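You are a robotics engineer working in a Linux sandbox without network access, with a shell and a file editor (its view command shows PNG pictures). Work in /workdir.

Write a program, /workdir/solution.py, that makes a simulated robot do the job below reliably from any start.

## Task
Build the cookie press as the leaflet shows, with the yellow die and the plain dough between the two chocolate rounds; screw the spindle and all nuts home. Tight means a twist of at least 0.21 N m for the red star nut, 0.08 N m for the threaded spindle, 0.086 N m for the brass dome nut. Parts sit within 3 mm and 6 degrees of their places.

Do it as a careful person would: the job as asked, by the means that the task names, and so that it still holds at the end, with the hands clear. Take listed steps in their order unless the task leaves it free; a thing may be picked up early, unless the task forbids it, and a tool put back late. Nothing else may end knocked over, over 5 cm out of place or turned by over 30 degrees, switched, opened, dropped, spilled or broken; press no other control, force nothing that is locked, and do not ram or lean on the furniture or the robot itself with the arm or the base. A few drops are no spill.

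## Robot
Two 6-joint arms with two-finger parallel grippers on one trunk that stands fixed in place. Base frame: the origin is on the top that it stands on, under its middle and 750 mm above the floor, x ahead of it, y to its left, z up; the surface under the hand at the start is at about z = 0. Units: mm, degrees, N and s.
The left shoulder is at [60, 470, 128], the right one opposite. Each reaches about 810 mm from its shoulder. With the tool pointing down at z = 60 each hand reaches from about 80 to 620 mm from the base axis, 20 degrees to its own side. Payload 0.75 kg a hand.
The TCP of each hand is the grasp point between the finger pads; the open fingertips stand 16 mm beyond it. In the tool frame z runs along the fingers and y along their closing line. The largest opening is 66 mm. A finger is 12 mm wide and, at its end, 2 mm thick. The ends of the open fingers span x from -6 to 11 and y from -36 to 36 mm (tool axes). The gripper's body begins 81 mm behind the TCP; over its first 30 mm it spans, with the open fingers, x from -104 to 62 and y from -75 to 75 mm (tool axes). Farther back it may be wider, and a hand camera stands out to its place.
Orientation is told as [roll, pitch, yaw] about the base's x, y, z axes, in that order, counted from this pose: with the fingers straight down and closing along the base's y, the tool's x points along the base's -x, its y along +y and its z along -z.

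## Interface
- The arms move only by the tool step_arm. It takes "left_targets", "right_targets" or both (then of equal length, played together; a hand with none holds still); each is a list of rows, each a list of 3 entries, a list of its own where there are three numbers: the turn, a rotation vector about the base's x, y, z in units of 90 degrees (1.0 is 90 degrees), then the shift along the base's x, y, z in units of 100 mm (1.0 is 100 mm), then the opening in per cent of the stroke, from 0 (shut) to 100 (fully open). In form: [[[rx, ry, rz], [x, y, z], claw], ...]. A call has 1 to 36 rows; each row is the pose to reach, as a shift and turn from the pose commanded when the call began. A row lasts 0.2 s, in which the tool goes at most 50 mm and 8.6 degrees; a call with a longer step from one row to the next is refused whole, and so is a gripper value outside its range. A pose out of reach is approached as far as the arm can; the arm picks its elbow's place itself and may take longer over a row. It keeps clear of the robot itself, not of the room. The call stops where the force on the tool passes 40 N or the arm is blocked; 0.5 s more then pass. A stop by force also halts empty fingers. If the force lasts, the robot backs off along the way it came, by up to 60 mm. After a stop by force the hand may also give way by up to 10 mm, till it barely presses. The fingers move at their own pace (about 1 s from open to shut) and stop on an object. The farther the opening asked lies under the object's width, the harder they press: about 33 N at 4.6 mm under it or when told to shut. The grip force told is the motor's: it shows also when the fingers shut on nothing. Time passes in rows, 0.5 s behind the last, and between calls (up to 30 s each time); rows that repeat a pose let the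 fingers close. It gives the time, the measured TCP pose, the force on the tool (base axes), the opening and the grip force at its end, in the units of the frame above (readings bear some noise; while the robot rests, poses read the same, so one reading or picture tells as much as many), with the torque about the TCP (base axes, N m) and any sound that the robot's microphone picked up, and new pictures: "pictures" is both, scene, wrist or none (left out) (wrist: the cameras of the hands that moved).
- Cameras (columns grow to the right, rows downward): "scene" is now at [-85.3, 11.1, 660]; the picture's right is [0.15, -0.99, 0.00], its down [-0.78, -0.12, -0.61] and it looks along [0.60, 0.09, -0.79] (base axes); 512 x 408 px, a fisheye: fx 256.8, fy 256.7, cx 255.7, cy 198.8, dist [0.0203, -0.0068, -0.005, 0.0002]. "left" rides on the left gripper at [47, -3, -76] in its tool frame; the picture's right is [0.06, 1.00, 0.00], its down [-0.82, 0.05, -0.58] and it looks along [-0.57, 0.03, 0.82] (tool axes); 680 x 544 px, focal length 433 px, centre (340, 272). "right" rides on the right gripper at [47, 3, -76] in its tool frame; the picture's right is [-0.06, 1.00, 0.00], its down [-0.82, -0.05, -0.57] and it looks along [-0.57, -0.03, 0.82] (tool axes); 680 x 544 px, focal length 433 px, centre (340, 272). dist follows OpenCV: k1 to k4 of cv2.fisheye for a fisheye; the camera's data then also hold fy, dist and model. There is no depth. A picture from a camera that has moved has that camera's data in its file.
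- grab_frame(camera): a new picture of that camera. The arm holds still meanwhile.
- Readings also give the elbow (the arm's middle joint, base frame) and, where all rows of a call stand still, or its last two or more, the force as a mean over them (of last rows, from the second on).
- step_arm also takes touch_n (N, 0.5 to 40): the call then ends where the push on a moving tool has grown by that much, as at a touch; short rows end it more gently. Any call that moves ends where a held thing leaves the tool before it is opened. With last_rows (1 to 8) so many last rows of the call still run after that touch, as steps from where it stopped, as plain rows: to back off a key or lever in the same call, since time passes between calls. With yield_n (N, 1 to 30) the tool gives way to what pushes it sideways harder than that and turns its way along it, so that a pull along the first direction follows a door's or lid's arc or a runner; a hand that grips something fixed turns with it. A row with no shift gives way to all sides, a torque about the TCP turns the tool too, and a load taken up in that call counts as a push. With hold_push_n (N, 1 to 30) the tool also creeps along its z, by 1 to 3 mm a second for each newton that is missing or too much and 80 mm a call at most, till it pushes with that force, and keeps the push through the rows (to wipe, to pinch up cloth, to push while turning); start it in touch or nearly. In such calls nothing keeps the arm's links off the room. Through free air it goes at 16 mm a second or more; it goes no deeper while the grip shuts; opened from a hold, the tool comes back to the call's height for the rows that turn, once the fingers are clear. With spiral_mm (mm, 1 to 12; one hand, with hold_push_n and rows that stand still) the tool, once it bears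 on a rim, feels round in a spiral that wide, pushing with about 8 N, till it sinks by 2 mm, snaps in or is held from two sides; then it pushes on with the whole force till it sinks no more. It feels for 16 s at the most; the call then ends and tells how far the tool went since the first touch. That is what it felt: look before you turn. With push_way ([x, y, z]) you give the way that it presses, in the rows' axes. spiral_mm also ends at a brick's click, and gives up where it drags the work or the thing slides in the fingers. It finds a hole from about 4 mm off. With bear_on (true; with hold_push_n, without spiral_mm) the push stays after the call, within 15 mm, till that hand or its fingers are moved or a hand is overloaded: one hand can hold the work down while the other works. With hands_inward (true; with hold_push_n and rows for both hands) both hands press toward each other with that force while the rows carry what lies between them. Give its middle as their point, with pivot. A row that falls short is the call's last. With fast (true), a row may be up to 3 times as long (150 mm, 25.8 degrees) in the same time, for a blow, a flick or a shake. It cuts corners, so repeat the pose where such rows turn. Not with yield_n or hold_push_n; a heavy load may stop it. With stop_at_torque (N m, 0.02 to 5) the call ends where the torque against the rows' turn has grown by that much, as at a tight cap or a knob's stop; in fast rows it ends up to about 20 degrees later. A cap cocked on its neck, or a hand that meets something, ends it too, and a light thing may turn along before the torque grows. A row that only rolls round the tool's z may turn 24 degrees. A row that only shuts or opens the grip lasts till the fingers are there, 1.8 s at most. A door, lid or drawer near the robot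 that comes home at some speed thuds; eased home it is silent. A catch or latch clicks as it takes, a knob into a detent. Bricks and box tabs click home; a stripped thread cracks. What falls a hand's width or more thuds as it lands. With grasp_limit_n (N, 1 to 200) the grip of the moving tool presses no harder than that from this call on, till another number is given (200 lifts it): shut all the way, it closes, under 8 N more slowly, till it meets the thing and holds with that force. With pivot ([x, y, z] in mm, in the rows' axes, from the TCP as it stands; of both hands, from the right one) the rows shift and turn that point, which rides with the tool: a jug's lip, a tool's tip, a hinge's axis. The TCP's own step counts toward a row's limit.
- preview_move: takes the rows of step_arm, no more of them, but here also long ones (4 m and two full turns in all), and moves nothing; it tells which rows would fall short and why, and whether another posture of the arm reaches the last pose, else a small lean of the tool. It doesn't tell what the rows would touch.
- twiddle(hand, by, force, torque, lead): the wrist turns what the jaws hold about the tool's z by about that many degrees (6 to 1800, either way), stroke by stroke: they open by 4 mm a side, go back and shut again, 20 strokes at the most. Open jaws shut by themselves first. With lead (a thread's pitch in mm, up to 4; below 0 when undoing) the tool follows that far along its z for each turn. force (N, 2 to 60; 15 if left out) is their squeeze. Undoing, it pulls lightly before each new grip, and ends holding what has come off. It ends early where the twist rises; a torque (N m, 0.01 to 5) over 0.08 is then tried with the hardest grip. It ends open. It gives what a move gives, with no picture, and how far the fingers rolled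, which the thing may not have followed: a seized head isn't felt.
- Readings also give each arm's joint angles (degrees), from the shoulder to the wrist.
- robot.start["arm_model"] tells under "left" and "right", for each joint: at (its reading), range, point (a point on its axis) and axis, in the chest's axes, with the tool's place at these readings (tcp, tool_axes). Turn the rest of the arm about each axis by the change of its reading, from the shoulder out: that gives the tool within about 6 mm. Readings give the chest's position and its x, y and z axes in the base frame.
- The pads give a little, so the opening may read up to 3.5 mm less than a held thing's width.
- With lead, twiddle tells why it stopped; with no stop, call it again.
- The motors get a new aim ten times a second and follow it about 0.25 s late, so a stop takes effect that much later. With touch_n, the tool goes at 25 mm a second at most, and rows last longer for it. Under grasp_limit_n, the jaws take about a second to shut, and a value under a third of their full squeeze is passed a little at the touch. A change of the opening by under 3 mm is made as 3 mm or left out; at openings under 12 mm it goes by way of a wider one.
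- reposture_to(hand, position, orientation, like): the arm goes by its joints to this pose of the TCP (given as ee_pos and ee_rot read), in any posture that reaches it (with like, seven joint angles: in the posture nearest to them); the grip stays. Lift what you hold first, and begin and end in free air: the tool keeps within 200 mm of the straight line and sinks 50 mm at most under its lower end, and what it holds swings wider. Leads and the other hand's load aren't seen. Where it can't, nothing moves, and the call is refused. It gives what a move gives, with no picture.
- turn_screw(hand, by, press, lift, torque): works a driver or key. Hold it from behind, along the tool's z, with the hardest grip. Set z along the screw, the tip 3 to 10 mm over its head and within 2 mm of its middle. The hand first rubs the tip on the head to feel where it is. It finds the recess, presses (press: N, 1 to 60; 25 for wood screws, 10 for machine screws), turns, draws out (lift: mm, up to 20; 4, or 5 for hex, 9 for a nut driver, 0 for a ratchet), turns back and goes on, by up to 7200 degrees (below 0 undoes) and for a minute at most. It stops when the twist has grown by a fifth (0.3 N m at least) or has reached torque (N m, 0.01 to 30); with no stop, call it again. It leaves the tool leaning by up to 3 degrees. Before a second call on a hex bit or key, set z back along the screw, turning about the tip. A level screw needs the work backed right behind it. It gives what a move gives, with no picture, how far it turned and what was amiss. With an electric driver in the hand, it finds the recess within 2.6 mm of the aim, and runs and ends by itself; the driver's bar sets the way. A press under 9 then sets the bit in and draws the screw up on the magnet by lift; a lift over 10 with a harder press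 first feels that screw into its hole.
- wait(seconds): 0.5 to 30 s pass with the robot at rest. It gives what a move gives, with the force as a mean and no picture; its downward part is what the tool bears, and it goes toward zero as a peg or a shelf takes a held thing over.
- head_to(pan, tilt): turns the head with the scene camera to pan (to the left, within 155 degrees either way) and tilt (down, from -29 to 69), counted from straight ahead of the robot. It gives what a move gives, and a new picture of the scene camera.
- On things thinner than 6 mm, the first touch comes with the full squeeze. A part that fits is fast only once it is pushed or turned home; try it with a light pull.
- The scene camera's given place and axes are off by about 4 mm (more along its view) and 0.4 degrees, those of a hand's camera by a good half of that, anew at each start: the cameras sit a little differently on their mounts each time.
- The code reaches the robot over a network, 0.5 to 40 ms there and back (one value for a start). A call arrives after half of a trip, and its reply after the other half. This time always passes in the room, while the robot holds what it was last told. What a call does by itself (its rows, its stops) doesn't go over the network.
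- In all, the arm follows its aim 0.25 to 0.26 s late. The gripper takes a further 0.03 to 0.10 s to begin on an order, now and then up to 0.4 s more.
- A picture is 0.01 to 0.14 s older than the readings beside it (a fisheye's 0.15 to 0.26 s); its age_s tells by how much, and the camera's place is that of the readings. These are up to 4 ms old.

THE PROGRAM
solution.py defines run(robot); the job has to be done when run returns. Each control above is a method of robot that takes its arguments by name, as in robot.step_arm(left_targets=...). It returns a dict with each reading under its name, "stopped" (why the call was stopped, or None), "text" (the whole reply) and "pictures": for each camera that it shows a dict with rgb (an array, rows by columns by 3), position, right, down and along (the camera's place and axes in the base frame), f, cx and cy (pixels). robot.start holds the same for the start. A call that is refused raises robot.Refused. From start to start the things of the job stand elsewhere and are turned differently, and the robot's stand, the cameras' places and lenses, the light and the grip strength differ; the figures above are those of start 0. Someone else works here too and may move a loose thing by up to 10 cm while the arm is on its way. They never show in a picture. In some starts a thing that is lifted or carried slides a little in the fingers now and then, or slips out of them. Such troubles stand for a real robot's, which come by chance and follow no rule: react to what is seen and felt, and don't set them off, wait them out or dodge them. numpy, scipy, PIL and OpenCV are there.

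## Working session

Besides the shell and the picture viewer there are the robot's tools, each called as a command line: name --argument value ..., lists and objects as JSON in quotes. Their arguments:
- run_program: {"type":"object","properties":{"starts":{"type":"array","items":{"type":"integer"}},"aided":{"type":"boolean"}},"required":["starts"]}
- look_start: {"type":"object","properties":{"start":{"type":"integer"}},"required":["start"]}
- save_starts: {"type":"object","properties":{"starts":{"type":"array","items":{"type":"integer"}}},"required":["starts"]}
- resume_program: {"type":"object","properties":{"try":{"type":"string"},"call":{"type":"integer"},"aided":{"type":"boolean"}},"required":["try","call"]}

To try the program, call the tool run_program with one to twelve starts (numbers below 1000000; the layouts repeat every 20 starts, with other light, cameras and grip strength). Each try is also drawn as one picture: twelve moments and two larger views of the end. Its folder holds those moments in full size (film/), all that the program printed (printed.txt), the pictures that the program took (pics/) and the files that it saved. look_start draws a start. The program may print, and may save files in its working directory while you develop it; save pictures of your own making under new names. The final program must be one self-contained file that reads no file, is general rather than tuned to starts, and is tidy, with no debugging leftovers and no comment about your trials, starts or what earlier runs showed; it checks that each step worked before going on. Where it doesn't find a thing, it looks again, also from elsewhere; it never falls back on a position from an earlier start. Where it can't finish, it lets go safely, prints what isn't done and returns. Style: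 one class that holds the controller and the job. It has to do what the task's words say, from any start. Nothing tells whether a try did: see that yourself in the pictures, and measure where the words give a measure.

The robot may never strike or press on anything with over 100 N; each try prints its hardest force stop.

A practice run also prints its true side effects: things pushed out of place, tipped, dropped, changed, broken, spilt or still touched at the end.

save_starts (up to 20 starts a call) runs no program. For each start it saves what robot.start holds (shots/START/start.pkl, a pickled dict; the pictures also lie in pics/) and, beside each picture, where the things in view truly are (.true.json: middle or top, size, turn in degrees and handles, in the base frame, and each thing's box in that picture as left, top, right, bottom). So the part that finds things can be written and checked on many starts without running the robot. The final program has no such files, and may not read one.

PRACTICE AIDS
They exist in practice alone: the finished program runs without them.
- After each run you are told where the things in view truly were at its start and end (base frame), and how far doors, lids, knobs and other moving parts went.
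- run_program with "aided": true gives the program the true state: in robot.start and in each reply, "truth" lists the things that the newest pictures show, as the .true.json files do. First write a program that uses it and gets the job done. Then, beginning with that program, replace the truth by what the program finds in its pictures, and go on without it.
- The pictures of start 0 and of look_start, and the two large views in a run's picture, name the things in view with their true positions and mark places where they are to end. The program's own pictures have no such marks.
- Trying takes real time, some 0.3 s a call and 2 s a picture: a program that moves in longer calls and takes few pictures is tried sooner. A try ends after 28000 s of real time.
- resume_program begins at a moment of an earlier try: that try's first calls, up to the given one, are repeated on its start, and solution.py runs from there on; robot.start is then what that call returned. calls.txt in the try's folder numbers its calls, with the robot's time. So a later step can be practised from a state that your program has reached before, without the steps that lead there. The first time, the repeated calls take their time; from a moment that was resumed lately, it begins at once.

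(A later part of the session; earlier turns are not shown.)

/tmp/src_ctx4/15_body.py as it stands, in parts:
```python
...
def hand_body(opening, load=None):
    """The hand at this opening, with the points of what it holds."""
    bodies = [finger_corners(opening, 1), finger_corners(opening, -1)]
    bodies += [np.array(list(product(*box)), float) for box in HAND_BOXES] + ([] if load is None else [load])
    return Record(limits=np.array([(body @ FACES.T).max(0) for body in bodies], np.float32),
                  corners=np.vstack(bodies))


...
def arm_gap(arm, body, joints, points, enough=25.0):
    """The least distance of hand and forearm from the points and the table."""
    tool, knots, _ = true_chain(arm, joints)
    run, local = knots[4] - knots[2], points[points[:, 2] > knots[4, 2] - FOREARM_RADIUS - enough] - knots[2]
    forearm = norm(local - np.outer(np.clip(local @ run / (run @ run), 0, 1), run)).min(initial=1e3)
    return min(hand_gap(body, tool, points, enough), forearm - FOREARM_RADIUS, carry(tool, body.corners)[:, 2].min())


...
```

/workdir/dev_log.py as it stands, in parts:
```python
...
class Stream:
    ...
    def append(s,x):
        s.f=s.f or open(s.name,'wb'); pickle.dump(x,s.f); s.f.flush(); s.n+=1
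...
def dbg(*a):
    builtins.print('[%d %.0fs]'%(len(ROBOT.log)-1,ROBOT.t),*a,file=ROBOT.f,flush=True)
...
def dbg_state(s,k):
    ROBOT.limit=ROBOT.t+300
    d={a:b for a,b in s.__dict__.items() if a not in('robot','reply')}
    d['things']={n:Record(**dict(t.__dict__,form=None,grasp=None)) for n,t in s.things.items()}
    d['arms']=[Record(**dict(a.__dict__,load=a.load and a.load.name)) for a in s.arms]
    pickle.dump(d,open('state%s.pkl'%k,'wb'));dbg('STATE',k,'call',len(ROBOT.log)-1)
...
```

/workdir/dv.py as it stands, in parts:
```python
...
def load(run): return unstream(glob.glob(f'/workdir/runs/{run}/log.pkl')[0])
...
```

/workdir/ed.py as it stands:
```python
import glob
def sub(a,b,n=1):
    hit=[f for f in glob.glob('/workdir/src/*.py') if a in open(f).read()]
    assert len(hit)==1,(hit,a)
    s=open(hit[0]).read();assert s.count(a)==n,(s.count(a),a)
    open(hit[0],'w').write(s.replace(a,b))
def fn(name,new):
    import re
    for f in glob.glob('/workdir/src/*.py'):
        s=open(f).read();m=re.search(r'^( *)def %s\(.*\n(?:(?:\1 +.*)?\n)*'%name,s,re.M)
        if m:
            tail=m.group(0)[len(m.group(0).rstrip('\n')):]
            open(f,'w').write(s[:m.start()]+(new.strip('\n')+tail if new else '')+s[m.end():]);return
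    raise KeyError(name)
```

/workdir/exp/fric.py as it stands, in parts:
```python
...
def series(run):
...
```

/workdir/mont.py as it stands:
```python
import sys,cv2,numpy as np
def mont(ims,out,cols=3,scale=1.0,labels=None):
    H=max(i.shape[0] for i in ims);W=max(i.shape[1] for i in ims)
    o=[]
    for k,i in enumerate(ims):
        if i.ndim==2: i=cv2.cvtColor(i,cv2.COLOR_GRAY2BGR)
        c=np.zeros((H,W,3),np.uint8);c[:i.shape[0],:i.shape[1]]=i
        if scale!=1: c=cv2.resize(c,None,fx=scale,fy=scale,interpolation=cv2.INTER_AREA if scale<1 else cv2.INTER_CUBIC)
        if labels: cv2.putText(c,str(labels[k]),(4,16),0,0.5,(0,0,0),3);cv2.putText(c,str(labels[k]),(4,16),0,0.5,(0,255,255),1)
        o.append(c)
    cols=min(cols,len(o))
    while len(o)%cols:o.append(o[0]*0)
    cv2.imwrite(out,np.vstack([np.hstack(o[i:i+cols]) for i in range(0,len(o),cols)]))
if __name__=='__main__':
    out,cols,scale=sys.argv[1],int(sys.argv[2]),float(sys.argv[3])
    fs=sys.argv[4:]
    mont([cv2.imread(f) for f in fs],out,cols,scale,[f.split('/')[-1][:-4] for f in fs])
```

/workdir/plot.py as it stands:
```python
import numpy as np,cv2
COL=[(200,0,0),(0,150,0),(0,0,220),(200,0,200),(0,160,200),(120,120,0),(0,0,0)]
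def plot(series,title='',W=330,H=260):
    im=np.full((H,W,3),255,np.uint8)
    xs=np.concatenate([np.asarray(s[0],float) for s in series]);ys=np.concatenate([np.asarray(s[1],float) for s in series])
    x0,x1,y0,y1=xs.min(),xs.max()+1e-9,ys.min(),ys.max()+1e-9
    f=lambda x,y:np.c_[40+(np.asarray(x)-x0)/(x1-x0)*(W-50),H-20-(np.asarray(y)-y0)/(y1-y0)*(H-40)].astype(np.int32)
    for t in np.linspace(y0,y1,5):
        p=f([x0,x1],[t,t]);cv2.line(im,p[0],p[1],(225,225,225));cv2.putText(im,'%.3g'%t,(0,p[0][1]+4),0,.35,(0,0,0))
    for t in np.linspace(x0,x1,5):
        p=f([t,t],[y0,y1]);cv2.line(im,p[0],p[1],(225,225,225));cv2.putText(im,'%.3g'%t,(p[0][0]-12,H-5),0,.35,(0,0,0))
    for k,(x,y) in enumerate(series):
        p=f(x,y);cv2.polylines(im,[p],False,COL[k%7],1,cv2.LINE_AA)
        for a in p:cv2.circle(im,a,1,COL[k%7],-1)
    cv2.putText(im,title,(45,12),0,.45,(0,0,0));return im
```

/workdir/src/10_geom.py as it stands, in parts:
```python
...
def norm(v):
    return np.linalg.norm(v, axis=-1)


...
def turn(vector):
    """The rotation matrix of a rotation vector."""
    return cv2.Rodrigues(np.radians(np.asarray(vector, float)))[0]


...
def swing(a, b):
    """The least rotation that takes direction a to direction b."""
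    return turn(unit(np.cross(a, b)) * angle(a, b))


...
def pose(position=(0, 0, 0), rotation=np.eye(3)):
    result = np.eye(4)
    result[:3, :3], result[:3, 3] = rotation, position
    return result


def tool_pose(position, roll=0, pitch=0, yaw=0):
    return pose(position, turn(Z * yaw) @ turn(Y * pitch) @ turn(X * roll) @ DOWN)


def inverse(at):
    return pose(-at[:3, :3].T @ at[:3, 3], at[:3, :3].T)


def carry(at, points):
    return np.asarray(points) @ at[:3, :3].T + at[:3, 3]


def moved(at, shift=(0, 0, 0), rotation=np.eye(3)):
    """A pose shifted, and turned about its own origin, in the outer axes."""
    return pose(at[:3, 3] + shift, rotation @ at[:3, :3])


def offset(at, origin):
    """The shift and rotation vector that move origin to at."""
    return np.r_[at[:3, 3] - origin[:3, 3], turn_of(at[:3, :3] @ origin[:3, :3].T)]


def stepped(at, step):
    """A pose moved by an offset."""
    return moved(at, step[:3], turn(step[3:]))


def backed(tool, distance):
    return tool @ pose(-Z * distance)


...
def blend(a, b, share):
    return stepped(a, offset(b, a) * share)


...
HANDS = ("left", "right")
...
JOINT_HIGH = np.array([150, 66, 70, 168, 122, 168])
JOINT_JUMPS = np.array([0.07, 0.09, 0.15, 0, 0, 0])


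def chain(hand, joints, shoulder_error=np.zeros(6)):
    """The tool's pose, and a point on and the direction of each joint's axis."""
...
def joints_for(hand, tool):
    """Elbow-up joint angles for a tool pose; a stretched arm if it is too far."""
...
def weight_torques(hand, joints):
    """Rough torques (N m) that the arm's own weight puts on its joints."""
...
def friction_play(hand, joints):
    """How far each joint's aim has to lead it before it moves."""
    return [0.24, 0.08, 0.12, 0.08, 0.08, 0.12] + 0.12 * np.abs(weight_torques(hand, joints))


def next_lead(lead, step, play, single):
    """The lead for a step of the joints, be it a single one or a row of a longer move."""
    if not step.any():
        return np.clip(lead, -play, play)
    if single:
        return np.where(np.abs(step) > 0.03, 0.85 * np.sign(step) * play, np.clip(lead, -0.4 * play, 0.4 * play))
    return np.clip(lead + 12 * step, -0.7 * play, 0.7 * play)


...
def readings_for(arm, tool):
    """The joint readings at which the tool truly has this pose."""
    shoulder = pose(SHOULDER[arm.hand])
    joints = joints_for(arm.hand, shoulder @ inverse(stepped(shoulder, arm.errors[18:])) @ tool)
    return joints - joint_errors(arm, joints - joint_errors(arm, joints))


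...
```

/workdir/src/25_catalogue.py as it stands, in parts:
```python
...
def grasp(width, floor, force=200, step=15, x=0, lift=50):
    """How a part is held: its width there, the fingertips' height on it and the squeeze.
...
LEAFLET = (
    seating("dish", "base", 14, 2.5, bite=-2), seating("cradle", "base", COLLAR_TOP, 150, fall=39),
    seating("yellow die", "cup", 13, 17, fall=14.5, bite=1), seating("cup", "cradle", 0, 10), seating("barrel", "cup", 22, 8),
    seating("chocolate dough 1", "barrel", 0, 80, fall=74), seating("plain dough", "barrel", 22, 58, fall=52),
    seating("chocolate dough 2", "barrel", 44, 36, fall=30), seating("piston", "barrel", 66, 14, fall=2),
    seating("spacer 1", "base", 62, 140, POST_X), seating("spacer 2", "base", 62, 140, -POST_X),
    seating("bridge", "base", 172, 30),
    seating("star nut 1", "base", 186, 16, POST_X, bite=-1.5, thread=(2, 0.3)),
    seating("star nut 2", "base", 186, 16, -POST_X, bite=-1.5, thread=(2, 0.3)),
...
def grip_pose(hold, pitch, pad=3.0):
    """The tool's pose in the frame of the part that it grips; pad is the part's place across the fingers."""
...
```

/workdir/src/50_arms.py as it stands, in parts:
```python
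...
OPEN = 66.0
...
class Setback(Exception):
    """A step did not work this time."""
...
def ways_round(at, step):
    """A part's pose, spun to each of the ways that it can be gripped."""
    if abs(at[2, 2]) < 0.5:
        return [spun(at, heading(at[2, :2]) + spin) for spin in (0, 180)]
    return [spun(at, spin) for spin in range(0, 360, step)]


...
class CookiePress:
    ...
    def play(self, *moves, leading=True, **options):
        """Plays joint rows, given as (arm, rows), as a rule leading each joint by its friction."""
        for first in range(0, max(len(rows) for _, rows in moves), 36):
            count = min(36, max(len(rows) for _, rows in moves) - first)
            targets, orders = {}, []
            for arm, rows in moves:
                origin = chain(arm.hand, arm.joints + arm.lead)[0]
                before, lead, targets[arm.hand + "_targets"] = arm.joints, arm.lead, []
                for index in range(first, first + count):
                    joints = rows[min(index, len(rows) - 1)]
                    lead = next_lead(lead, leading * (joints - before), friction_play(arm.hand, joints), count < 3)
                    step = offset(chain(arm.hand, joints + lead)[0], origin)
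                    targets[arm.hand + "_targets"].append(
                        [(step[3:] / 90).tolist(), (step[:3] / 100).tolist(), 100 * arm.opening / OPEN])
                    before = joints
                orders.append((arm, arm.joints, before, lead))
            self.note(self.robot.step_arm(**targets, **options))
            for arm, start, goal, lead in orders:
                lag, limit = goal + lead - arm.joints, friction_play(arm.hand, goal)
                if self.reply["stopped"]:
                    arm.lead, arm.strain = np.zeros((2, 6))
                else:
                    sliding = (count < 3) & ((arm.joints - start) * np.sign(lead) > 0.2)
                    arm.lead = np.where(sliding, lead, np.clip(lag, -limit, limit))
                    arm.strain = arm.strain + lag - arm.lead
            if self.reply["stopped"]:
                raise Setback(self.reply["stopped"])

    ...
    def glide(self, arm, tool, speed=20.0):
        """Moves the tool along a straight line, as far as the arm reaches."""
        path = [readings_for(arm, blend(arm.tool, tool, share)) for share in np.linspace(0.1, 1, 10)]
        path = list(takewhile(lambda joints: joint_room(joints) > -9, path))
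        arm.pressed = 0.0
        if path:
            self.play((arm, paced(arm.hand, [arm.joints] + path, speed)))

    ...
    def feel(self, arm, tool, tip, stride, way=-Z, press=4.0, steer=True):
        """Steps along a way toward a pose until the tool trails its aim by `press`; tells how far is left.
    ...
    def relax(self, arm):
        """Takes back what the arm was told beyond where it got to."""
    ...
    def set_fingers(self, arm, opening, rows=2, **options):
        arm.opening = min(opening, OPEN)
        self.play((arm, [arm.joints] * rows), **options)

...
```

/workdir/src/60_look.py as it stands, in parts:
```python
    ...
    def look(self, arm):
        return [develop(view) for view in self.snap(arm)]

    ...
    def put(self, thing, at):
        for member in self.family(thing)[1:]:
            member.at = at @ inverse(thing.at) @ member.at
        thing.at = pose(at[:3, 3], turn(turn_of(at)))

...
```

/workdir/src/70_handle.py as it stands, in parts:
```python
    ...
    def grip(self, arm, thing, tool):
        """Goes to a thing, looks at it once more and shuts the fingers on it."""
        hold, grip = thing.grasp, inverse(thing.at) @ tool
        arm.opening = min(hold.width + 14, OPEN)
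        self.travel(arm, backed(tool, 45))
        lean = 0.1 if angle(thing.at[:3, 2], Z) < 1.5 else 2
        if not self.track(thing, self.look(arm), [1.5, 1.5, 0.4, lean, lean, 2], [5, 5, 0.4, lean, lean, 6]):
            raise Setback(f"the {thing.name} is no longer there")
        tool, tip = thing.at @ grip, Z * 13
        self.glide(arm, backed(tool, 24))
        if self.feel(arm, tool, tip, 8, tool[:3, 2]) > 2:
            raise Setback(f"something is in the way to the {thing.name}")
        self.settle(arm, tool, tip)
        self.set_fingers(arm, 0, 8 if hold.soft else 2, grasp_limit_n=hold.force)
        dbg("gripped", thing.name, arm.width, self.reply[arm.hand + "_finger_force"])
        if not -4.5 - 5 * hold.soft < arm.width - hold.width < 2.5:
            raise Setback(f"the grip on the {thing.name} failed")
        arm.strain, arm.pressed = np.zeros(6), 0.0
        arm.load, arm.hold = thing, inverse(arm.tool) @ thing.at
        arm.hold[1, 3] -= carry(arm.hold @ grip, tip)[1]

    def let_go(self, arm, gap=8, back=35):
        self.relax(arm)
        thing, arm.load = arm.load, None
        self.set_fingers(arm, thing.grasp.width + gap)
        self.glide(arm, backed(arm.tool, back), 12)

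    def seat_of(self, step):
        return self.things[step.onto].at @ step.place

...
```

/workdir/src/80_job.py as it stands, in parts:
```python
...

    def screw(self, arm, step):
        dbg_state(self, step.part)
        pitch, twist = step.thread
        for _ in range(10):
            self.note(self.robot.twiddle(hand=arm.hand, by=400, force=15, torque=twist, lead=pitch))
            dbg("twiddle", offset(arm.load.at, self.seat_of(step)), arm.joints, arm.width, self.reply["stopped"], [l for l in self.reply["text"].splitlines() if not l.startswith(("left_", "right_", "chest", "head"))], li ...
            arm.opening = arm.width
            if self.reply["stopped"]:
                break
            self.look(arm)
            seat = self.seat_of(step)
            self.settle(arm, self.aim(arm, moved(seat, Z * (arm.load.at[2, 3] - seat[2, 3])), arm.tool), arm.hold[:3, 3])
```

```bash
cd /workdir; sed -e "s/'centre': //; s/'foot_top_z': //; s/'//g; s/, /,/g; s/  */ /g" runs/021_start7/log.txt | cut -c1-200 | tail -n +63 | grep -v "turn q6\|back q6\|\] \[\]$" | head -66
```

```text
[66 1096s] end q6 158.4 strain -0.7 [-0.38 -1.14 2.14] [-1.66 -0.58] F [-1.9,0.4,3.3] T [0.38,-0.03,0.07] 26.9 32.8 [{[226.0,61.0,200.0],yaw: -165.0,tilt: 0,[191.0,208.0]}]
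[67 1097s] open q6 158.6 strain -0.9 [ 1.87 -3.36 1.78] [-1.18 -1.22] F [-0.2,-2.8,1.1] T [0.06,0.09,0.08] 41.8 0.0 [{[226.0,61.0,200.0],yaw: -165.0,tilt: 0,[191.0,208.0]}]
[73 1104s] shut q6 -143.2 strain 0.2 [-0.85 -0.25 1.68] [0.56 1.54] F [-0.3,2.8,0.1] T [0.0,0.09,-0.11] 26.9 32.9 [{[226.0,61.0,200.0],yaw: -164.0,tilt: 0,[191.0,208.0]}]
[92 1122s] end q6 146.7 strain -0.8 [-1.25 -0.45 -0.02] [-1.6 -0.3] F [-2.1,0.6,3.2] T [0.3,0.11,0.1] 26.6 32.7 [{[226.0,61.0,199.0],yaw: -94.0,tilt: 0,[190.0,207.0]}]
[93 1124s] open q6 146.7 strain -0.8 [ 2.26 -2.58 -0.08] [-0.96 -0.97] F [0.7,-2.0,1.4] T [0.06,0.09,0.06] 41.8 0.0 [{[226.0,61.0,199.0],yaw: -94.0,tilt: 0,[190.0,207.0]}]
[99 1130s] shut q6 -155.2 strain 0.6 [-0.9 -0.07 -0.1 ] [0.95 1.5 ] F [-1.7,8.1,0.4] T [-0.15,0.03,0.0] 26.6 33.6 [{[226.0,61.0,199.0],yaw: -93.0,tilt: 0,[190.0,207.0]}]
[119 1149s] end q6 150.6 strain -0.5 [-1.27 -0.62 -1.65] [-1.63 -0.49] F [-2.0,-0.3,5.1] T [0.38,0.12,0.1] 26.6 32.7 [{[226.0,61.0,198.0],yaw: -38.0,tilt: 0,[189.0,206.0]}]
[120 1150s] open q6 150.9 strain -0.9 [ 2.51 -2.56 -1.91] [-1.05 -1.19] F [0.7,-2.0,1.2] T [0.09,0.1,0.07] 41.8 0.1 [{[226.0,61.0,198.0],yaw: -38.0,tilt: 0,[189.0,206.0]}]
[126 1158s] shut q6 -150.7 strain 0.0 [-0.81 -0.33 -0.84] [0.69 1.31] F [0.3,0.1,2.1] T [0.12,0.12,-0.05] 26.9 32.3 [{[226.0,61.0,198.0],yaw: -37.0,tilt: 0,[189.0,206.0]}]
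[146 1176s] end q6 154.5 strain -0.1 [-1.33 -0.64 -2.43] [-1.29 -0.51] F [0.0,-5.0,6.8] T [0.38,-0.07,0.11] 26.6 33.3 [{[226.0,61.0,197.0],yaw: 19.0,tilt: 0,[188.0,205.0]}]
[147 1178s] open q6 154.8 strain -0.3 [-0.5 -2.06 -2.46] [-0.93 -0.83] F [0.2,-3.2,4.1] T [0.11,0.03,0.1] 41.5 0.0 [{[226.0,61.0,197.0],yaw: 19.0,tilt: 0,[188.0,205.0]}]
[153 1184s] shut q6 -146.8 strain 0.4 [-0.61 0.13 -2.42] [0.68 1.51] F [-0.9,4.9,-0.1] T [-0.15,-0.07,-0.02] 27.6 32.6 [{[226.0,61.0,197.0],yaw: 25.0,tilt: 0,[188.0,205.0]}]
[173 1203s] end q6 158.4 strain -0.5 [-0.76 -0.77 -2.51] [-1.1 -0.3] F [-3.3,1.3,3.6] T [0.32,-0.18,0.33] 26.9 33.1 [{[226.0,61.0,196.0],yaw: 75.0,tilt: 0,[187.0,204.0]}]
[174 1204s] open q6 158.6 strain -0.5 [-0.53 -2.85 -2.45] [-0.76 -0.8 ] F [-0.8,-2.9,3.8] T [0.12,0.09,0.11] 41.5 0.1 [{[226.0,61.0,196.0],yaw: 75.0,tilt: 0,[187.0,204.0]}]
[180 1212s] shut q6 -141.3 strain 0.5 [17.98 7.68 -3.27] [0.78 3.04] F [0.9,5.1,6.6] T [0.28,0.05,-0.05] 0.0 23.6 [{[227.0,44.0,199.0],yaw: -67.0,tilt: 5,[189.0,209.0]}]
[200 1230s] end q6 160.1 strain -0.1 [12.35 5.3 -4.65] [-0.41 1.13] F [3.2,13.1,-1.2] T [-0.14,-0.02,0.21] 0.0 23.6 [{[231.0,42.0,196.0],yaw: 142.0,tilt: 0,[187.0,204.0]}]
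[201 1232s] open q6 160.1 strain -0.1 [20.96 6.77 -1.11] [-0.08 0.63] F [9.2,6.4,7.6] T [-0.1,0.04,0.25] 39.8 0.1 [{[230.0,26.0,198.0],yaw: 164.0,tilt: 3,[189.0,207.0]}]
[207 1240s] shut q6 -137.3 strain 1.5 [18.48 0.96 -5.33] [1.54 2.47] F [-0.1,4.0,0.2] T [-0.04,-0.01,-0.03] 0.0 26.2 [{[244.0,33.0,196.0],yaw: 35.0,tilt: 0,[187.0,204.0]}]
[226 1257s] end q6 149.4 strain -0.4 [-0.5 0.6 -8.51] [-0.95 0.5 ] F [2.0,-1.7,4.6] T [0.2,-0.01,0.12] 0.0 25.4 [{[244.0,33.0,196.0],yaw: 73.0,tilt: 0,[187.0,204.0]}]
[227 1259s] open q6 149.7 strain -0.6 [ 7.66 7.04 -5.07] [-0.5 0.78] F [4.0,5.8,6.8] T [0.14,0.1,-0.03] 40.8 0.1 [{[239.0,21.0,199.0],yaw: 73.0,tilt: 4,[189.0,208.0]}]
[233 1266s] shut q6 -150.8 strain 2.6 [16.11 2.62 -4.46] [2.3 2.46] F [0.4,9.2,1.4] T [0.21,0.07,0.0] 0.0 25.7 [{[253.0,29.0,196.0],yaw: 50.0,tilt: 0,[187.0,204.0]}]
[253 1285s] end q6 150.0 strain -0.2 [-1.2 0.44 -4.18] [-1.04 1.72] F [7.4,5.9,6.8] T [0.22,0.04,0.2] 0.0 25.8 [{[251.0,25.0,197.0],yaw: 50.0,tilt: 1,[188.0,206.0]}]
[254 1286s] open q6 150.0 strain -0.2 [-0.87 -1.37 0.9 ] [-0.68 0.55] F [7.3,5.2,8.8] T [0.04,-0.15,0.22] 40.3 0.1 [{[238.0,5.0,201.0],yaw: 50.0,tilt: 8,[190.0,212.0]}]
[260 1294s] shut q6 -147.5 strain 1.9 [12.76 2.8 -5.21] [2.31 2.75] F [1.3,10.3,1.4] T [0.21,0.13,-0.06] 0.0 24.0 [{[252.0,26.0,196.0],yaw: 46.0,tilt: 1,[188.0,205.0]}]
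[280 1312s] end q6 153.5 strain 0.0 [-1.88 0.07 -3.85] [-0.76 1.84] F [5.9,10.5,6.1] T [0.1,-0.2,0.15] 0.0 23.9 [{[250.0,23.0,197.0],yaw: 46.0,tilt: 2,[188.0,206.0]}]
[281 1314s] open q6 153.8 strain -0.2 [-0.11 -1.7 1.24] [-0.27 0.74] F [7.3,7.3,9.7] T [-0.07,-0.14,0.16] 40.3 0.1 [{[238.0,4.0,201.0],yaw: 46.0,tilt: 8,[190.0,212.0]}]
[287 1321s] shut q6 -143.4 strain 2.1 [ 3.88 2.63 -3.81] [1.56 2.92] F [-3.1,11.9,10.4] T [0.41,0.07,-0.15] 0.0 24.2 [{[250.0,20.0,198.0],yaw: 44.0,tilt: 2,[188.0,207.0]}]
[307 1340s] end q6 156.4 strain 0.5 [-1.28 0.3 -3.76] [-0.48 1.63] F [8.1,9.9,4.6] T [0.07,-0.15,0.16] 0.0 23.1 [{[251.0,22.0,197.0],yaw: 44.0,tilt: 2,[188.0,206.0]}]
[308 1342s] open q6 156.5 strain 0.4 [ 0.33 -2.44 1.44] [0.1 0.65] F [9.8,3.4,13.3] T [-0.02,-0.08,0.27] 40.8 0.2 [{[237.0,2.0,201.0],yaw: 44.0,tilt: 8,[190.0,212.0]}]
[314 1349s] shut q6 -139.6 strain 1.7 [ 4.6 4.31 -5.09] [1.39 3.15] F [-3.1,16.5,4.8] T [0.17,0.09,-0.16] 0.0 24.4 [{[251.0,19.0,197.0],yaw: 43.0,tilt: 2,[188.0,207.0]}]
[314 1349s] STATE tight call 314
[315 1350s] more q6 -138.2 strain 0.6 [ 5.28 3.68 -4.79] [1.61 3.07] F [-2.2,12.0,7.1] T [0.35,0.17,-0.03] 0.0 24.5 [{[251.0,20.0,197.0],yaw: 43.0,tilt: 2,[188.0,206.0]}]
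[315 1350s] ["left joints allow a turn about the tools z of: [310.0,-30.0]"]
[316 1350s] more q6 -136.1 strain 0.6 [ 5.68 3.44 -4.81] [1.61 2.94] F [-2.2,11.8,8.7] T [0.36,0.11,0.02] 0.0 24.9 [{[251.0,20.0,197.0],yaw: 43.0,tilt: 2,[188.0,206.0]}]
[316 1350s] ["left joints allow a turn about the tools z of: [310.0,-40.0]"]
[317 1351s] more q6 -134.4 strain 0.8 [ 6.26 3.88 -5.29] [1.59 3.05] F [-5.1,19.6,4.8] T [-0.08,0.0,0.01] 0.0 24.3 [{[251.0,20.0,197.0],yaw: 43.0,tilt: 2,[188.0,206.0]}]
[317 1351s] ["left joints allow a turn about the tools z of: [300.0,-40.0]"]
[318 1352s] more q6 -132.1 strain 0.6 [ 6.58 3.57 -5.3 ] [1.63 3.01] F [-1.4,11.9,8.8] T [0.39,0.19,0.0] 0.0 24.8 [{[251.0,20.0,197.0],yaw: 43.0,tilt: 2,[188.0,206.0]}]
[318 1352s] ["left joints allow a turn about the tools z of: [300.0,-40.0]"]
[319 1352s] more q6 -130.0 strain 0.4 [ 7.28 3.86 -5.5 ] [1.67 2.97] F [-3.5,16.1,4.7] T [0.11,0.09,-0.01] 0.0 24.7 [{[252.0,21.0,197.0],yaw: 43.0,tilt: 2,[188.0,206.0]}]
[319 1352s] ["left joints allow a turn about the tools z of: [300.0,-40.0]"]
[320 1353s] more q6 -127.7 strain 0.1 [ 8.35 4.38 -5.82] [1.38 3.01] F [-4.6,17.9,2.9] T [-0.01,-0.11,0.0] 0.0 24.3 [{[253.0,22.0,197.0],yaw: 43.0,tilt: 1,[188.0,206.0]}]
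[320 1353s] ["left joints allow a turn about the tools z of: [300.0,-40.0]"]
[321 1354s] more q6 -126.3 strain 0.7 [ 8.68 4.3 -5.91] [1.46 3.07] F [-1.5,17.0,3.7] T [-0.04,0.06,0.05] 0.0 24.2 [{[253.0,22.0,197.0],yaw: 43.0,tilt: 1,[188.0,206.0]}]
[321 1354s] ["left joints allow a turn about the tools z of: [300.0,-50.0]"]
[322 1355s] more q6 -123.9 strain 0.3 [ 9.6 4.81 -6.22] [1.28 3.07] F [0.0,9.5,8.2] T [0.37,0.17,0.0] 0.0 24.6 [{[253.0,23.0,196.0],yaw: 43.0,tilt: 1,[188.0,205.0]}]
[322 1355s] ["left joints allow a turn about the tools z of: [290.0,-50.0]"]
[323 1356s] more q6 -122.2 strain 0.6 [ 9.91 4.61 -6.22] [1.31 3.05] F [-1.9,14.1,4.3] T [0.34,0.19,0.03] 0.0 24.1 [{[253.0,23.0,196.0],yaw: 43.0,tilt: 1,[188.0,205.0]}]
[323 1356s] ["left joints allow a turn about the tools z of: [290.0,-50.0]"]
[324 1356s] more q6 -119.8 strain 0.3 [10.67 5.27 -6.7 ] [1.25 3.23] F [-3.1,18.4,1.2] T [-0.01,-0.14,0.04] 0.0 24.7 [{[254.0,23.0,196.0],yaw: 43.0,tilt: 1,[187.0,205.0]}]
[324 1356s] ["left joints allow a turn about the tools z of: [290.0,-50.0]"]
[325 1357s] more q6 -118.0 strain 0.4 [10.96 5.04 -6.62] [1.23 3.13] F [0.1,10.0,6.8] T [0.37,0.04,0.06] 0.0 24.8 [{[254.0,23.0,196.0],yaw: 43.0,tilt: 1,[187.0,205.0]}]
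[325 1357s] ["left joints allow a turn about the tools z of: [290.0,-50.0]"]
[326 1358s] more q6 -115.8 strain 0.3 [11.44 5.06 -6.52] [1.19 3.18] F [-2.7,17.6,0.8] T [-0.05,-0.09,0.07] 0.0 24.3 [{[254.0,23.0,196.0],yaw: 43.0,tilt: 1,[187.0,205.0]}]
[326 1358s] ["left joints allow a turn about the tools z of: [290.0,-60.0]"]
[327 1359s] more q6 -113.6 strain 0.0 [11.92 5.08 -6.61] [1.17 3.22] F [-1.7,17.7,1.3] T [0.0,-0.1,0.06] 0.0 24.5 [{[254.0,24.0,196.0],yaw: 43.0,tilt: 0,[187.0,205.0]}]
[327 1359s] ["left joints allow a turn about the tools z of: [280.0,-60.0]"]
[328 1359s] more q6 -111.9 strain 0.4 [12.11 4.65 -6.83] [1.13 3.14] F [-3.3,17.4,1.5] T [0.0,-0.07,0.02] 0.0 24.5 [{[254.0,23.0,196.0],yaw: 43.0,tilt: 1,[187.0,205.0]}]
[328 1359s] ["left joints allow a turn about the tools z of: [280.0,-60.0]"]
[329 1360s] more q6 -109.9 strain 0.4 [12.3 4.37 -6.73] [1.1 3.19] F [-2.9,18.2,1.3] T [-0.02,-0.09,0.07] 0.0 24.4 [{[254.0,23.0,196.0],yaw: 43.0,tilt: 1,[187.0,205.0]}]
[329 1360s] ["left joints allow a turn about the tools z of: [280.0,-60.0]"]
[330 1361s] more q6 -108.0 strain 0.4 [12.9 4.37 -6.93] [1.14 3.18] F [-2.2,18.0,2.7] T [0.11,0.0,0.06] 0.0 24.2 [{[254.0,24.0,196.0],yaw: 43.0,tilt: 0,[187.0,205.0]}]
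[330 1361s] ["left joints allow a turn about the tools z of: [280.0,-60.0]"]
[331 1362s] more q6 -105.9 strain 0.4 [13.32 4.36 -6.93] [1.19 3.16] F [1.0,11.6,4.3] T [0.31,0.08,0.06] 0.0 23.9 [{[254.0,24.0,196.0],yaw: 43.0,tilt: 0,[187.0,205.0]}]
[331 1362s] ["left joints allow a turn about the tools z of: [280.0,-70.0]"]
[332 1362s] more q6 -104.0 strain 0.4 [13.9 4.39 -7.32] [1.16 3.22] F [0.5,13.4,2.0] T [0.21,0.07,0.09] 0.0 24.2 [{[255.0,24.0,196.0],yaw: 43.0,tilt: 0,[187.0,204.0]}]
```

```bash
cd /workdir
sed -e "s/'centre': //; s/'foot_top_z': //; s/'//g; s/, /,/g; s/  */ /g" runs/021_start7/log.txt | cut -c1-200 | sed -n 170,182p
cat > /tmp/a.py <<'E'
import sys; sys.path.insert(0,'/workdir/exp')
from fric import *
log=load('021_start7')
S=[s for s in series('021_start7') if s.h=='left' and s.i<180]
I=[s.i for s in S]
ims=[plot([(I,[(s.c-s.q)[j] for s in S])],f'q{j+1} cmd-meas',W=500,H=230) for j in range(6)]
ims.append(plot([(I,[log[s.i][2]['left_ft_torque'][2] for s in S])],'Tz',W=500,H=230))
ims.append(plot([(I,[s.q[5] for s in S])],'q6',W=500,H=230))
x=np.array([(s.c-s.q)[5] for s in S]);y=np.array([log[s.i][2]['left_ft_torque'][2] for s in S]);o=np.argsort(x)
ims.append(plot([(x[o],y[o])],'Tz vs lag',W=500,H=230))
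mont(ims,'v/a.png',3)
print(log[173][2]['text'][:900]); print([t for t in log[173][2]['truth']][:3] if isinstance(log[173][2]['truth'],list) else list(log[173][2]['truth']))
E
./py /tmp/a.py
```

```text
[167 1198s] turn q6 78.2 strain -0.5 [-1.27 -0.29 -2.47] [-1.17 -0.03] F [-0.5,-2.7,7.0] T [0.46,-0.04,0.14] 26.6 33.1 [{[226.0,61.0,196.0],yaw: 155.0,tilt: 0,[187.0,204.0]}]
[168 1199s] turn q6 94.3 strain -0.5 [-0.7 -0.43 -2.49] [-1.21 -0.15] F [0.3,-3.4,7.8] T [0.46,0.05,0.07] 26.6 33.1 [{[226.0,61.0,196.0],yaw: 139.0,tilt: 0,[187.0,204.0]}]
[169 1200s] turn q6 110.3 strain -0.4 [-0.69 -0.42 -2.49] [-1.19 -0.14] F [-2.3,-1.2,4.9] T [0.52,0.0,0.17] 26.6 32.6 [{[226.0,61.0,196.0],yaw: 123.0,tilt: 0,[187.0,204.0]}]
[170 1201s] turn q6 126.3 strain -0.2 [-0.68 -0.57 -2.51] [-1.15 -0.31] F [-0.7,-3.9,8.5] T [0.66,-0.06,0.14] 26.9 32.6 [{[226.0,61.0,196.0],yaw: 107.0,tilt: 0,[187.0,204.0]}]
[171 1202s] turn q6 142.1 strain -0.1 [-0.66 -0.67 -2.51] [-1.09 -0.3 ] F [-3.3,-0.8,4.7] T [0.44,-0.06,0.2] 26.9 33.5 [{[226.0,61.0,196.0],yaw: 91.0,tilt: 0,[187.0,204.0]}]
[172 1202s] turn q6 158.4 strain -0.5 [-0.76 -0.77 -2.51] [-1.1 -0.3] F [-3.0,-0.9,4.2] T [0.48,-0.17,0.27] 26.9 33.1 [{[226.0,61.0,196.0],yaw: 75.0,tilt: 0,[187.0,204.0]}]
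[173 1203s] end q6 158.4 strain -0.5 [-0.76 -0.77 -2.51] [-1.1 -0.3] F [-3.3,1.3,3.6] T [0.32,-0.18,0.33] 26.9 33.1 [{[226.0,61.0,196.0],yaw: 75.0,tilt: 0,[187.0,204.0]}]
[174 1204s] open q6 158.6 strain -0.5 [-0.53 -2.85 -2.45] [-0.76 -0.8 ] F [-0.8,-2.9,3.8] T [0.12,0.09,0.11] 41.5 0.1 [{[226.0,61.0,196.0],yaw: 75.0,tilt: 0,[187.0,204.0]}]
[175 1206s] back q6 99.2 strain -1.1 [ 4.63 1.88 -2.61] [0.03 0.14] F [1.1,-2.0,2.3] T [0.04,0.06,-0.06] 41.8 0.1 [{[226.0,61.0,196.0],yaw: 75.0,tilt: 0,[187.0,204.0]}]
[176 1207s] back q6 39.3 strain -1.6 [ 5.75 8.18 -3.79] [0.09 1.88] F [-0.6,9.8,2.0] T [0.02,0.0,-0.29] 42.2 1.0 [{[226.0,58.0,196.0],yaw: 75.0,tilt: 1,[188.0,205.0]}]
[177 1208s] back q6 -21.9 strain -1.1 [-0.99 2.43 1.88] [1.21 1.05] F [-4.0,13.0,7.1] T [0.12,0.23,-0.28] 41.3 0.0 [{[227.0,29.0,201.0],yaw: 75.0,tilt: 9,[190.0,213.0]}]
[178 1209s] back q6 -82.1 strain -0.5 [-18.33 -7.15 3.25] [0.76 0.76] F [-9.1,10.5,4.3] T [-0.23,-0.03,-0.27] 40.6 0.1 [{[227.0,12.0,202.0],yaw: 40.0,tilt: 14,[189.0,215.0]}]
[179 1210s] back q6 -140.7 strain -0.1 [ 6.14 3.92 -2.52] [0.04 2.74] F [-5.9,12.8,0.8] T [-0.03,0.12,-0.28] 42.7 2.6 [{[227.0,46.0,199.0],yaw: -22.0,tilt: 4,[189.0,208.0]}]
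time_s: 1203.3
left_ee_pos: [223.5, 57.4, 203.0]
left_ee_rot: [2.8, 0.4, 134.3]
left_ft_force: [-3.3, 1.3, 3.6]
left_mean force: [-3.48, 1.07, 3.17]
left_ft_torque: [0.32, -0.18, 0.33]
left_gripper_width: 26.9
left_finger_force: 33.1
left_joint angles: [67.3, 15.7, 0.0, 74.0, 2.5, 88.9, -158.5]
left_elbow: [113.0, 342.0, 401.1]
right_ee_pos: [242.4, -399.5, 268.2]
right_ee_rot: [0.4, 1.0, 0.0]
right_ft_force: [-0.1, 0.5, -0.5]
right_mean force: [-0.07, 0.2, 0.04]
right_ft_torque: [0.0, -0.01, 0.0]
right_gripper_width: 66.0
right_finger_force: 0.1
right_joint angles: [20.4, -29.8, 0.0, 110.2, 0.8, 100.4, 20.5]
right_elbow: [-32.1, -504.0, 417.9]
left joints allow a turn about the tool's z of: [10.0, -330.0]
chest position: [0.0, 0.1, 128.2]
chest axes: [[1.0, 0.0, 0.0], [0.0, 1.0, 0.0], [0.0, 0.0, 1.0]]
head pan, tilt: [18.5, 56.0]
[{'name': 'cookie press base', 'centre': [162.0, 59.0, 101.0], 'size': [180.0, 115.0, 202.0], 'yaw': -179.0, 'tilt': 0, 'foot_top_z': [0.0, 202.0]}, {'name': 'cradle plate', 'centre': [162.0, 59.0, 57.0], 'size': [158.0, 58.0, 10.0], 'yaw': 1.0, 'tilt': 0, 'foot_top_z': [52.0, 62.0]}, {'name': 'brass die cup', 'centre': [160.0, 59.0, 67.0], 'size': [56.0, 56.0, 30.0], 'yaw': -104.0, 'tilt': 0, 'foot_top_z': [52.0, 82.0]}]
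```

View /workdir/v/a.png

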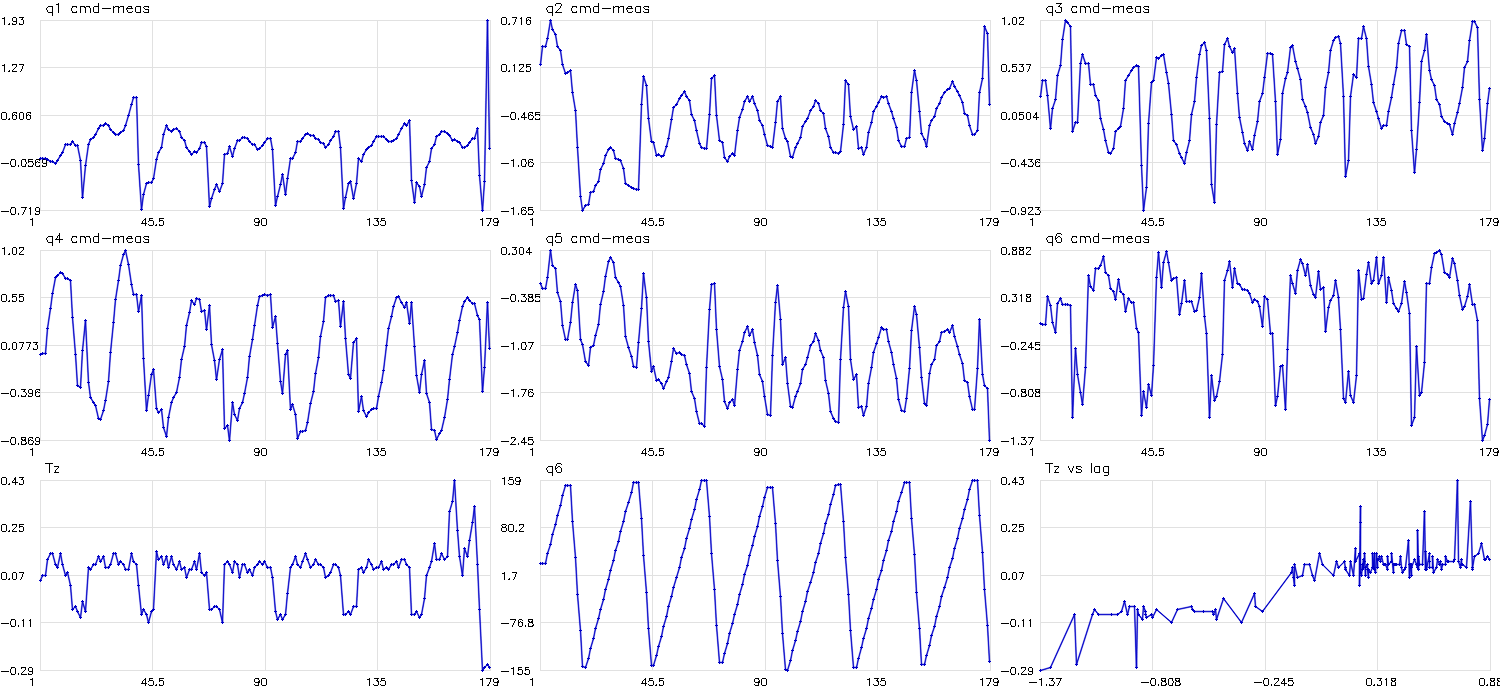

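```bash
cd /workdir; cat > /tmp/a.py <<'E'
from dv import *
from scipy.optimize import least_squares
ims=[]
for run in ('012_start2','012_start3','012_start6','012_start8','012_start9','019_start7'):
  log=load(run)
  for h in HANDS:
    rd=lambda r:tool_pose(r[h+'_ee_pos'],*r[h+'_ee_rot'])
    C=pose();D=[];lead=np.zeros(6);q0=joints_for(h,rd(log[0][2]))
    for i,(nm,a,r) in enumerate(log):
        if i==0 or isinstance(r,str): continue
        if nm=='twiddle' or r.get('stopped'): break
        if h+'_targets' not in a: continue
        w=a[h+'_targets'][-1];C=moved(C,100*np.array(w[1]),turn(90*np.array(w[0])))
        q=joints_for(h,rd(r))
        if len(a[h+'_targets'])>3 and np.abs(q-q0).max()>3: D.append((C,q,np.clip((q-q0)/2,-1,1)*friction_play(h,q),weight_torques(h,q)))
        q0=q
    if len(D)<15: continue
    R0=rd(log[0][2])
    def res(p):
        A=stepped(R0,p[:6])
        return np.r_[np.concatenate([joints_for(h,moved(A,C[:3,3],C[:3,:3]))-q-p[6]*l-p[7:13]*t for C,q,l,t in D]),0.01*p[7:]]
    s=least_squares(res,np.zeros(13),loss='soft_l1',f_scale=.3)
    A=stepped(R0,s.x[:6])
    print(run,h,len(D),'start rot',log[0][2][h+'_ee_rot'],'cmd0-read',s.x[:6],'k',s.x[6].round(2),'droop',s.x[8:12],'rms',s.fun[:-6].reshape(-1,6).std(0))
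E
./py /tmp/a.py
```

```text
012_start2 left 29 start rot [0.9, 0.8, -0.3] cmd0-read [ 1.03 -0.36  7.91 -0.9  -0.9  -0.08] k 0.94 droop [-0.16 -0.18 -1.04 -0.37] rms [0.15 0.31 0.24 0.16 0.15 0.23]
012_start2 right 34 start rot [-1.0, 0.7, 0.4] cmd0-read [ 0.38 -0.47  8.7   0.98 -0.85 -0.01] k 0.8 droop [-0.16 -0.14 -1.02 -0.52] rms [0.21 0.18 0.31 0.18 0.21 0.27]
012_start3 left 37 start rot [0.8, 0.7, -0.2] cmd0-read [ 0.26  0.18  6.21 -0.82 -0.75 -0.09] k 0.82 droop [-0.14 -0.12 -0.75 -0.78] rms [0.27 0.4  0.41 0.18 0.21 0.25]
012_start3 right 37 start rot [-1.0, 0.8, 0.4] cmd0-read [-0.1  -0.87 10.47  1.17 -0.96  0.04] k 0.86 droop [-0.16 -0.16 -0.91 -0.48] rms [0.23 0.26 0.25 0.2  0.15 0.3 ]
012_start6 left 25 start rot [1.0, 0.9, -0.2] cmd0-read [ 0.43 -0.08  8.62 -1.04 -0.89 -0.05] k 1.03 droop [-0.18 -0.16 -0.84 -0.6 ] rms [0.15 0.19 0.17 0.15 0.15 0.23]
012_start6 right 21 start rot [-1.0, 0.7, 0.3] cmd0-read [-0.28  0.05  6.6   0.76 -0.75 -0.04] k 0.88 droop [-0.15 -0.15 -0.92 -0.63] rms [0.18 0.15 0.17 0.14 0.13 0.2 ]
012_start8 left 36 start rot [1.0, 0.8, -0.3] cmd0-read [-0.21 -0.08 10.52 -1.18 -0.9  -0.02] k 0.97 droop [-0.18 -0.15 -1.19 -0.69] rms [0.16 0.21 0.28 0.16 0.22 0.23]
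012_start8 right 42 start rot [-0.7, 0.8, 0.4] cmd0-read [-0.47 -0.4   6.29  0.81 -0.83 -0.01] k 0.95 droop [-0.15 -0.18 -0.8  -0.73] rms [0.2  0.28 0.26 0.13 0.17 0.26]
012_start9 left 25 start rot [0.9, 0.8, -0.3] cmd0-read [ 0.54 -0.7   7.81 -0.91 -0.85  0.01] k 0.95 droop [-0.17 -0.16 -1.09 -1.03] rms [0.17 0.16 0.21 0.17 0.2  0.35]
012_start9 right 30 start rot [-0.9, 0.7, 0.5] cmd0-read [ 0.1   0.17  9.34  1.14 -0.82 -0.07] k 0.79 droop [-0.15 -0.15 -1.38 -0.68] rms [0.15 0.13 0.37 0.12 0.19 0.23]
019_start7 left 38 start rot [-2.0, -3.0, -1.1] cmd0-read [-1.05 -1.52  4.23 -0.26 -0.68  0.11] k 0.78 droop [-0.16 -0.15 -0.92 -1.08] rms [0.25 0.43 0.28 0.11 0.21 0.26]
019_start7 right 27 start rot [2.8, -9.7, 120.8] cmd0-read [ 1.8  -1.96 17.13  2.21 -0.57 -0.06] k 0.94 droop [-0.16 -0.17 -0.52 -0.43] rms [0.19 0.35 0.26 0.2  0.18 0.29]
```

```bash
cd /workdir; cat > /tmp/e.py <<'E'
from ed import *
sub('''def next_lead(''','''def commanded(hand, joints):
    """The pose to command, friction aside, for the arm to droop to these joint readings."""
    return chain(hand, joints - JOINT_DROOP * weight_torques(hand, joints))[0]


def next_lead(''')
sub('JOINT_JUMPS = np.array([0.07, 0.09, 0.15, 0, 0, 0])\n','JOINT_JUMPS = np.array([0.07, 0.09, 0.15, 0, 0, 0])\nJOINT_DROOP = np.array([0, 0.16, 0.16, 0.95, 0.65, 0.9])\n')
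sub('origin = chain(arm.hand, arm.joints + arm.lead)[0]','origin = commanded(arm.hand, arm.joints + arm.lead)')
sub('step = offset(chain(arm.hand, joints + lead)[0], origin)','step = offset(commanded(arm.hand, joints + lead), origin)')
sub('thread=(2, 0.3)','thread=(1.25, 0.3)',2)
fn('screw','''
    def screw(self, arm, step):
        """Screws the held part home, stroke by stroke."""
        dbg_state(self, step.part)
        thing, seat = arm.load, self.seat_of(step)
        low, high = self.roll_limit(arm, -5), self.roll_limit(arm, 5)
        for _ in range(14):
            dbg_more()
            if self.wind(arm, step, high):
                return
            height = max(thing.at[2, 3], seat[2, 3]) + grip_pose(thing.grasp, 0)[2, 3]
            self.let_go(arm, 20, 12)
            self.roll(arm, seat, -((arm.joints[5] - low) // thing.grasp.step) * thing.grasp.step)
            self.close_on(arm, thing, pose(np.r_[seat[:2, 3], height], swing(arm.tool[:3, 2], -Z) @ arm.tool[:3, :3]))
        raise Setback(f"the {thing.name} does not get tight")

    def roll_limit(self, arm, stride):
        """The farthest that the wrist can roll this way."""
        joints, body = arm.joints.copy(), hand_body(OPEN)
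        while joints[5] * np.sign(stride) < JOINT_HIGH[5] - 5 and arm_gap(arm, body, joints, self.fixtures) > 20:
            joints[5] += stride
        return joints[5]

    def roll(self, arm, seat, degrees, sink=0.0):
        """Rolls the wrist, drawing the tool toward the axis of a seat."""
        tip = arm.tool @ pose(Z * 12)
        true = pose(np.r_[seat[:2, 3], tip[2, 3]], swing(tip[:3, 2], -Z) @ tip[:3, :3])
        goal = readings_for(arm, backed(moved(blend(tip, true, 0.4), -Z * sink), 12)) + [0, 0, 0, 0, 0, degrees]
        self.play((arm, np.linspace(arm.joints, goal, 2 + int(abs(degrees) / 22))[1:]), leading=False, fast=True)
        dbg_roll(self, arm, seat)

    def wind(self, arm, step, limit):
        """Turns the load on as far as the wrist's limit; tells whether it got tight."""
        pitch, twist = step.thread
        while arm.joints[5] < limit - 2:
            felt = self.reply[arm.hand + "_ft_torque"][2]
            degrees = min(limit - arm.joints[5], 2 if felt > 0.2 else 40 if arm.load.at[2, 3] > self.seat_of(step)[2, 3] + 2.5 else 8)
            self.roll(arm, self.seat_of(step), degrees, pitch * degrees / 360)
            if felt > 1.5 or "crack" in self.reply["text"]:
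                return True
        return False
''')
sub('''        tool, tip = thing.at @ grip, Z * 13
        self.glide(arm, backed(tool, 24))
        if self.feel''','''        self.glide(arm, backed(thing.at @ grip, 24))
        self.close_on(arm, thing, thing.at @ grip)

    def close_on(self, arm, thing, tool):
        """Feels the open fingers forward to a pose and shuts them on a thing."""
        hold, tip = thing.grasp, Z * 13
        if self.feel''')
sub('arm.hold[1, 3] -= carry(arm.hold @ grip, tip)[1]','arm.hold[1, 3] -= carry(inverse(arm.tool) @ tool, tip)[1]')
E
./py /tmp/e.py; cat >> dev_log.py <<'E'
def dbg_more(): ROBOT.limit=max(ROBOT.limit,ROBOT.t+150)
def dbg_roll(s,arm,seat):
    r=s.reply;h=arm.hand
    t=[(x['centre'],x['yaw'],x['tilt']) for x in r.get('truth') or [] if ('nut' in x['name'] or 'spindle' in x['name']) and norm(np.array(x['centre'][:2])-seat[:2,3])<25]
    dbg('  roll q6 %.1f'%arm.joints[5],'st %.1f'%arm.strain[5],(carry(arm.tool,Z*16)-seat[:3,3]).round(1),np.degrees(arm.tool[:2,2]).round(1),r[h+'_ft_force'],'T',r[h+'_ft_torque'][2],arm.width,*t,*[l for l in r['text'].splitlines() if not l.startswith(('left','right','chest','head','time','truth'))])
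E
cat > exp/sc2.py <<'E'
ROBOT.limit=1e9
arm=s.arms[0];step=LEAFLET[12];seat=s.seat_of(step);tip=arm.hold[:3,3]
thing=arm.load
s.let_go(arm,20,30)
s.set_fingers(arm,0)
t=moved(arm.tool,(seat[:3,3]+Z*(16+1)-X*30-arm.tool[:3,3]))
s.glide(arm,moved(t,Z*(arm.tool[2,3]-t[2,3])))
s.feel(arm,moved(t,Z*4),Z*16,5,press=8)
s.relax(arm)
s.glide(arm,backed(arm.tool,60))
s.put(thing,moved(thing.at,Z*(seat[2,3]+7-thing.at[2,3])))
s.grip(arm,thing,min([a@grip_pose(thing.grasp,0,0) for a in ways_round(thing.at,60)],key=lambda t:abs(readings_for(arm,t)[5]+120)))
s.look(arm)
s.screw(arm,step)
s.let_go(arm)
s.look(arm)
E
python mk.py 16 "019_start7:star nut 1:0:exp/sc2.py"
```

```text
runs/019_start7 star nut 1 call 339 (add the resumed calls) t 1025
```

resume_program --try "019_start7" --call 655 --aided true

```text
start 7: the program ran to its end; ended at 1264 s after 230 calls; force stops 0; side effects: none; picture: runs/022_start7/film.png
truly, at the start (base frame, mm): cookie press base middle [266.0, 104.0, 101.0], turned 117.0 degrees; drip dish middle [250.0, -73.0, 18.0], turned -87.0 degrees; cradle plate middle [265.0, 392.0, 15.0], turned -90.0 degrees; brass die cup middle [328.0, -69.0, 25.0], turned -87.0 degrees; yellow flower die middle [257.0, -217.0, 15.0], turned -87.0 degrees; clear press barrel middle [410.0, -36.0, 50.0], turned 133.0 degrees; chocolate dough round middle [331.0, -141.0, 21.0], turned -87.0 degrees; plain dough round middle [335.0, -213.0, 21.0], turned -87.0 degrees; chocolate dough round middle [338.0, -285.0, 21.0], turned -87.0 degrees; white piston middle [425.0, -139.0, 23.0], turned 15.0 degrees; spacer tube middle [430.0, 450.0, 65.0], turned -90.0 degrees; spacer tube middle [430.0, 395.0, 65.0], turned -90.0 degrees; press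 bridge middle [343.0, 392.0, 20.0], turned -90.0 degrees; black hand grip middle [420.0, 267.0, 16.0], turned -90.0 degrees; red star nut middle [260.0, 263.0, 19.0], turned -90.0 degrees; red star nut middle [322.0, 263.0, 19.0], turned -90.0 degrees
truly, at the end (base frame, mm): cookie press base middle [165.0, 74.0, 101.0], turned -169.0 degrees; cradle plate middle [165.0, 73.0, 57.0], turned 11.0 degrees; brass die cup middle [164.0, 74.0, 67.0], turned -95.0 degrees; clear press barrel middle [165.0, 75.0, 114.0], turned 131.0 degrees; spacer tube middle [103.0, 61.0, 117.0], turned -147.0 degrees; press bridge middle [165.0, 74.0, 182.0], turned 11.0 degrees; black hand grip middle [420.0, 267.0, 16.0], turned -90.0 degrees; red star nut middle [260.0, 263.0, 19.0], turned -90.0 degrees; red star nut middle [228.0, 86.0, 194.0], turned -170.0 degrees; threaded spindle middle [430.0, 330.0, 53.0], turned -90.0 degrees; brass dome nut middle [430.0, -267.0, 21.0], turned -49.0 degrees; green tea towel middle [288.0, -459.0, 21.0], its own corners [[374.0, -562.0, 7.0], [255.0, -477.0, 1.0], [186.0, -376.0, 35.0], [401.0, -497.0, 18.0]], 19% lying open; blue bar die middle [260.0, -289.0, 15.0], turned -87.0 degrees; red star die middle [253.0, -145.0, 15.0], turned -87.0 degrees; green pastry board middle [333.0, -177.0, 5.0], turned -87.0 degrees; cookie press leaflet middle [570.0, 100.0, 133.0], turned -90.0 degrees
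the {thing.name} failed")
<run_path>.Setback: the grip on the star nut 1 failed
```

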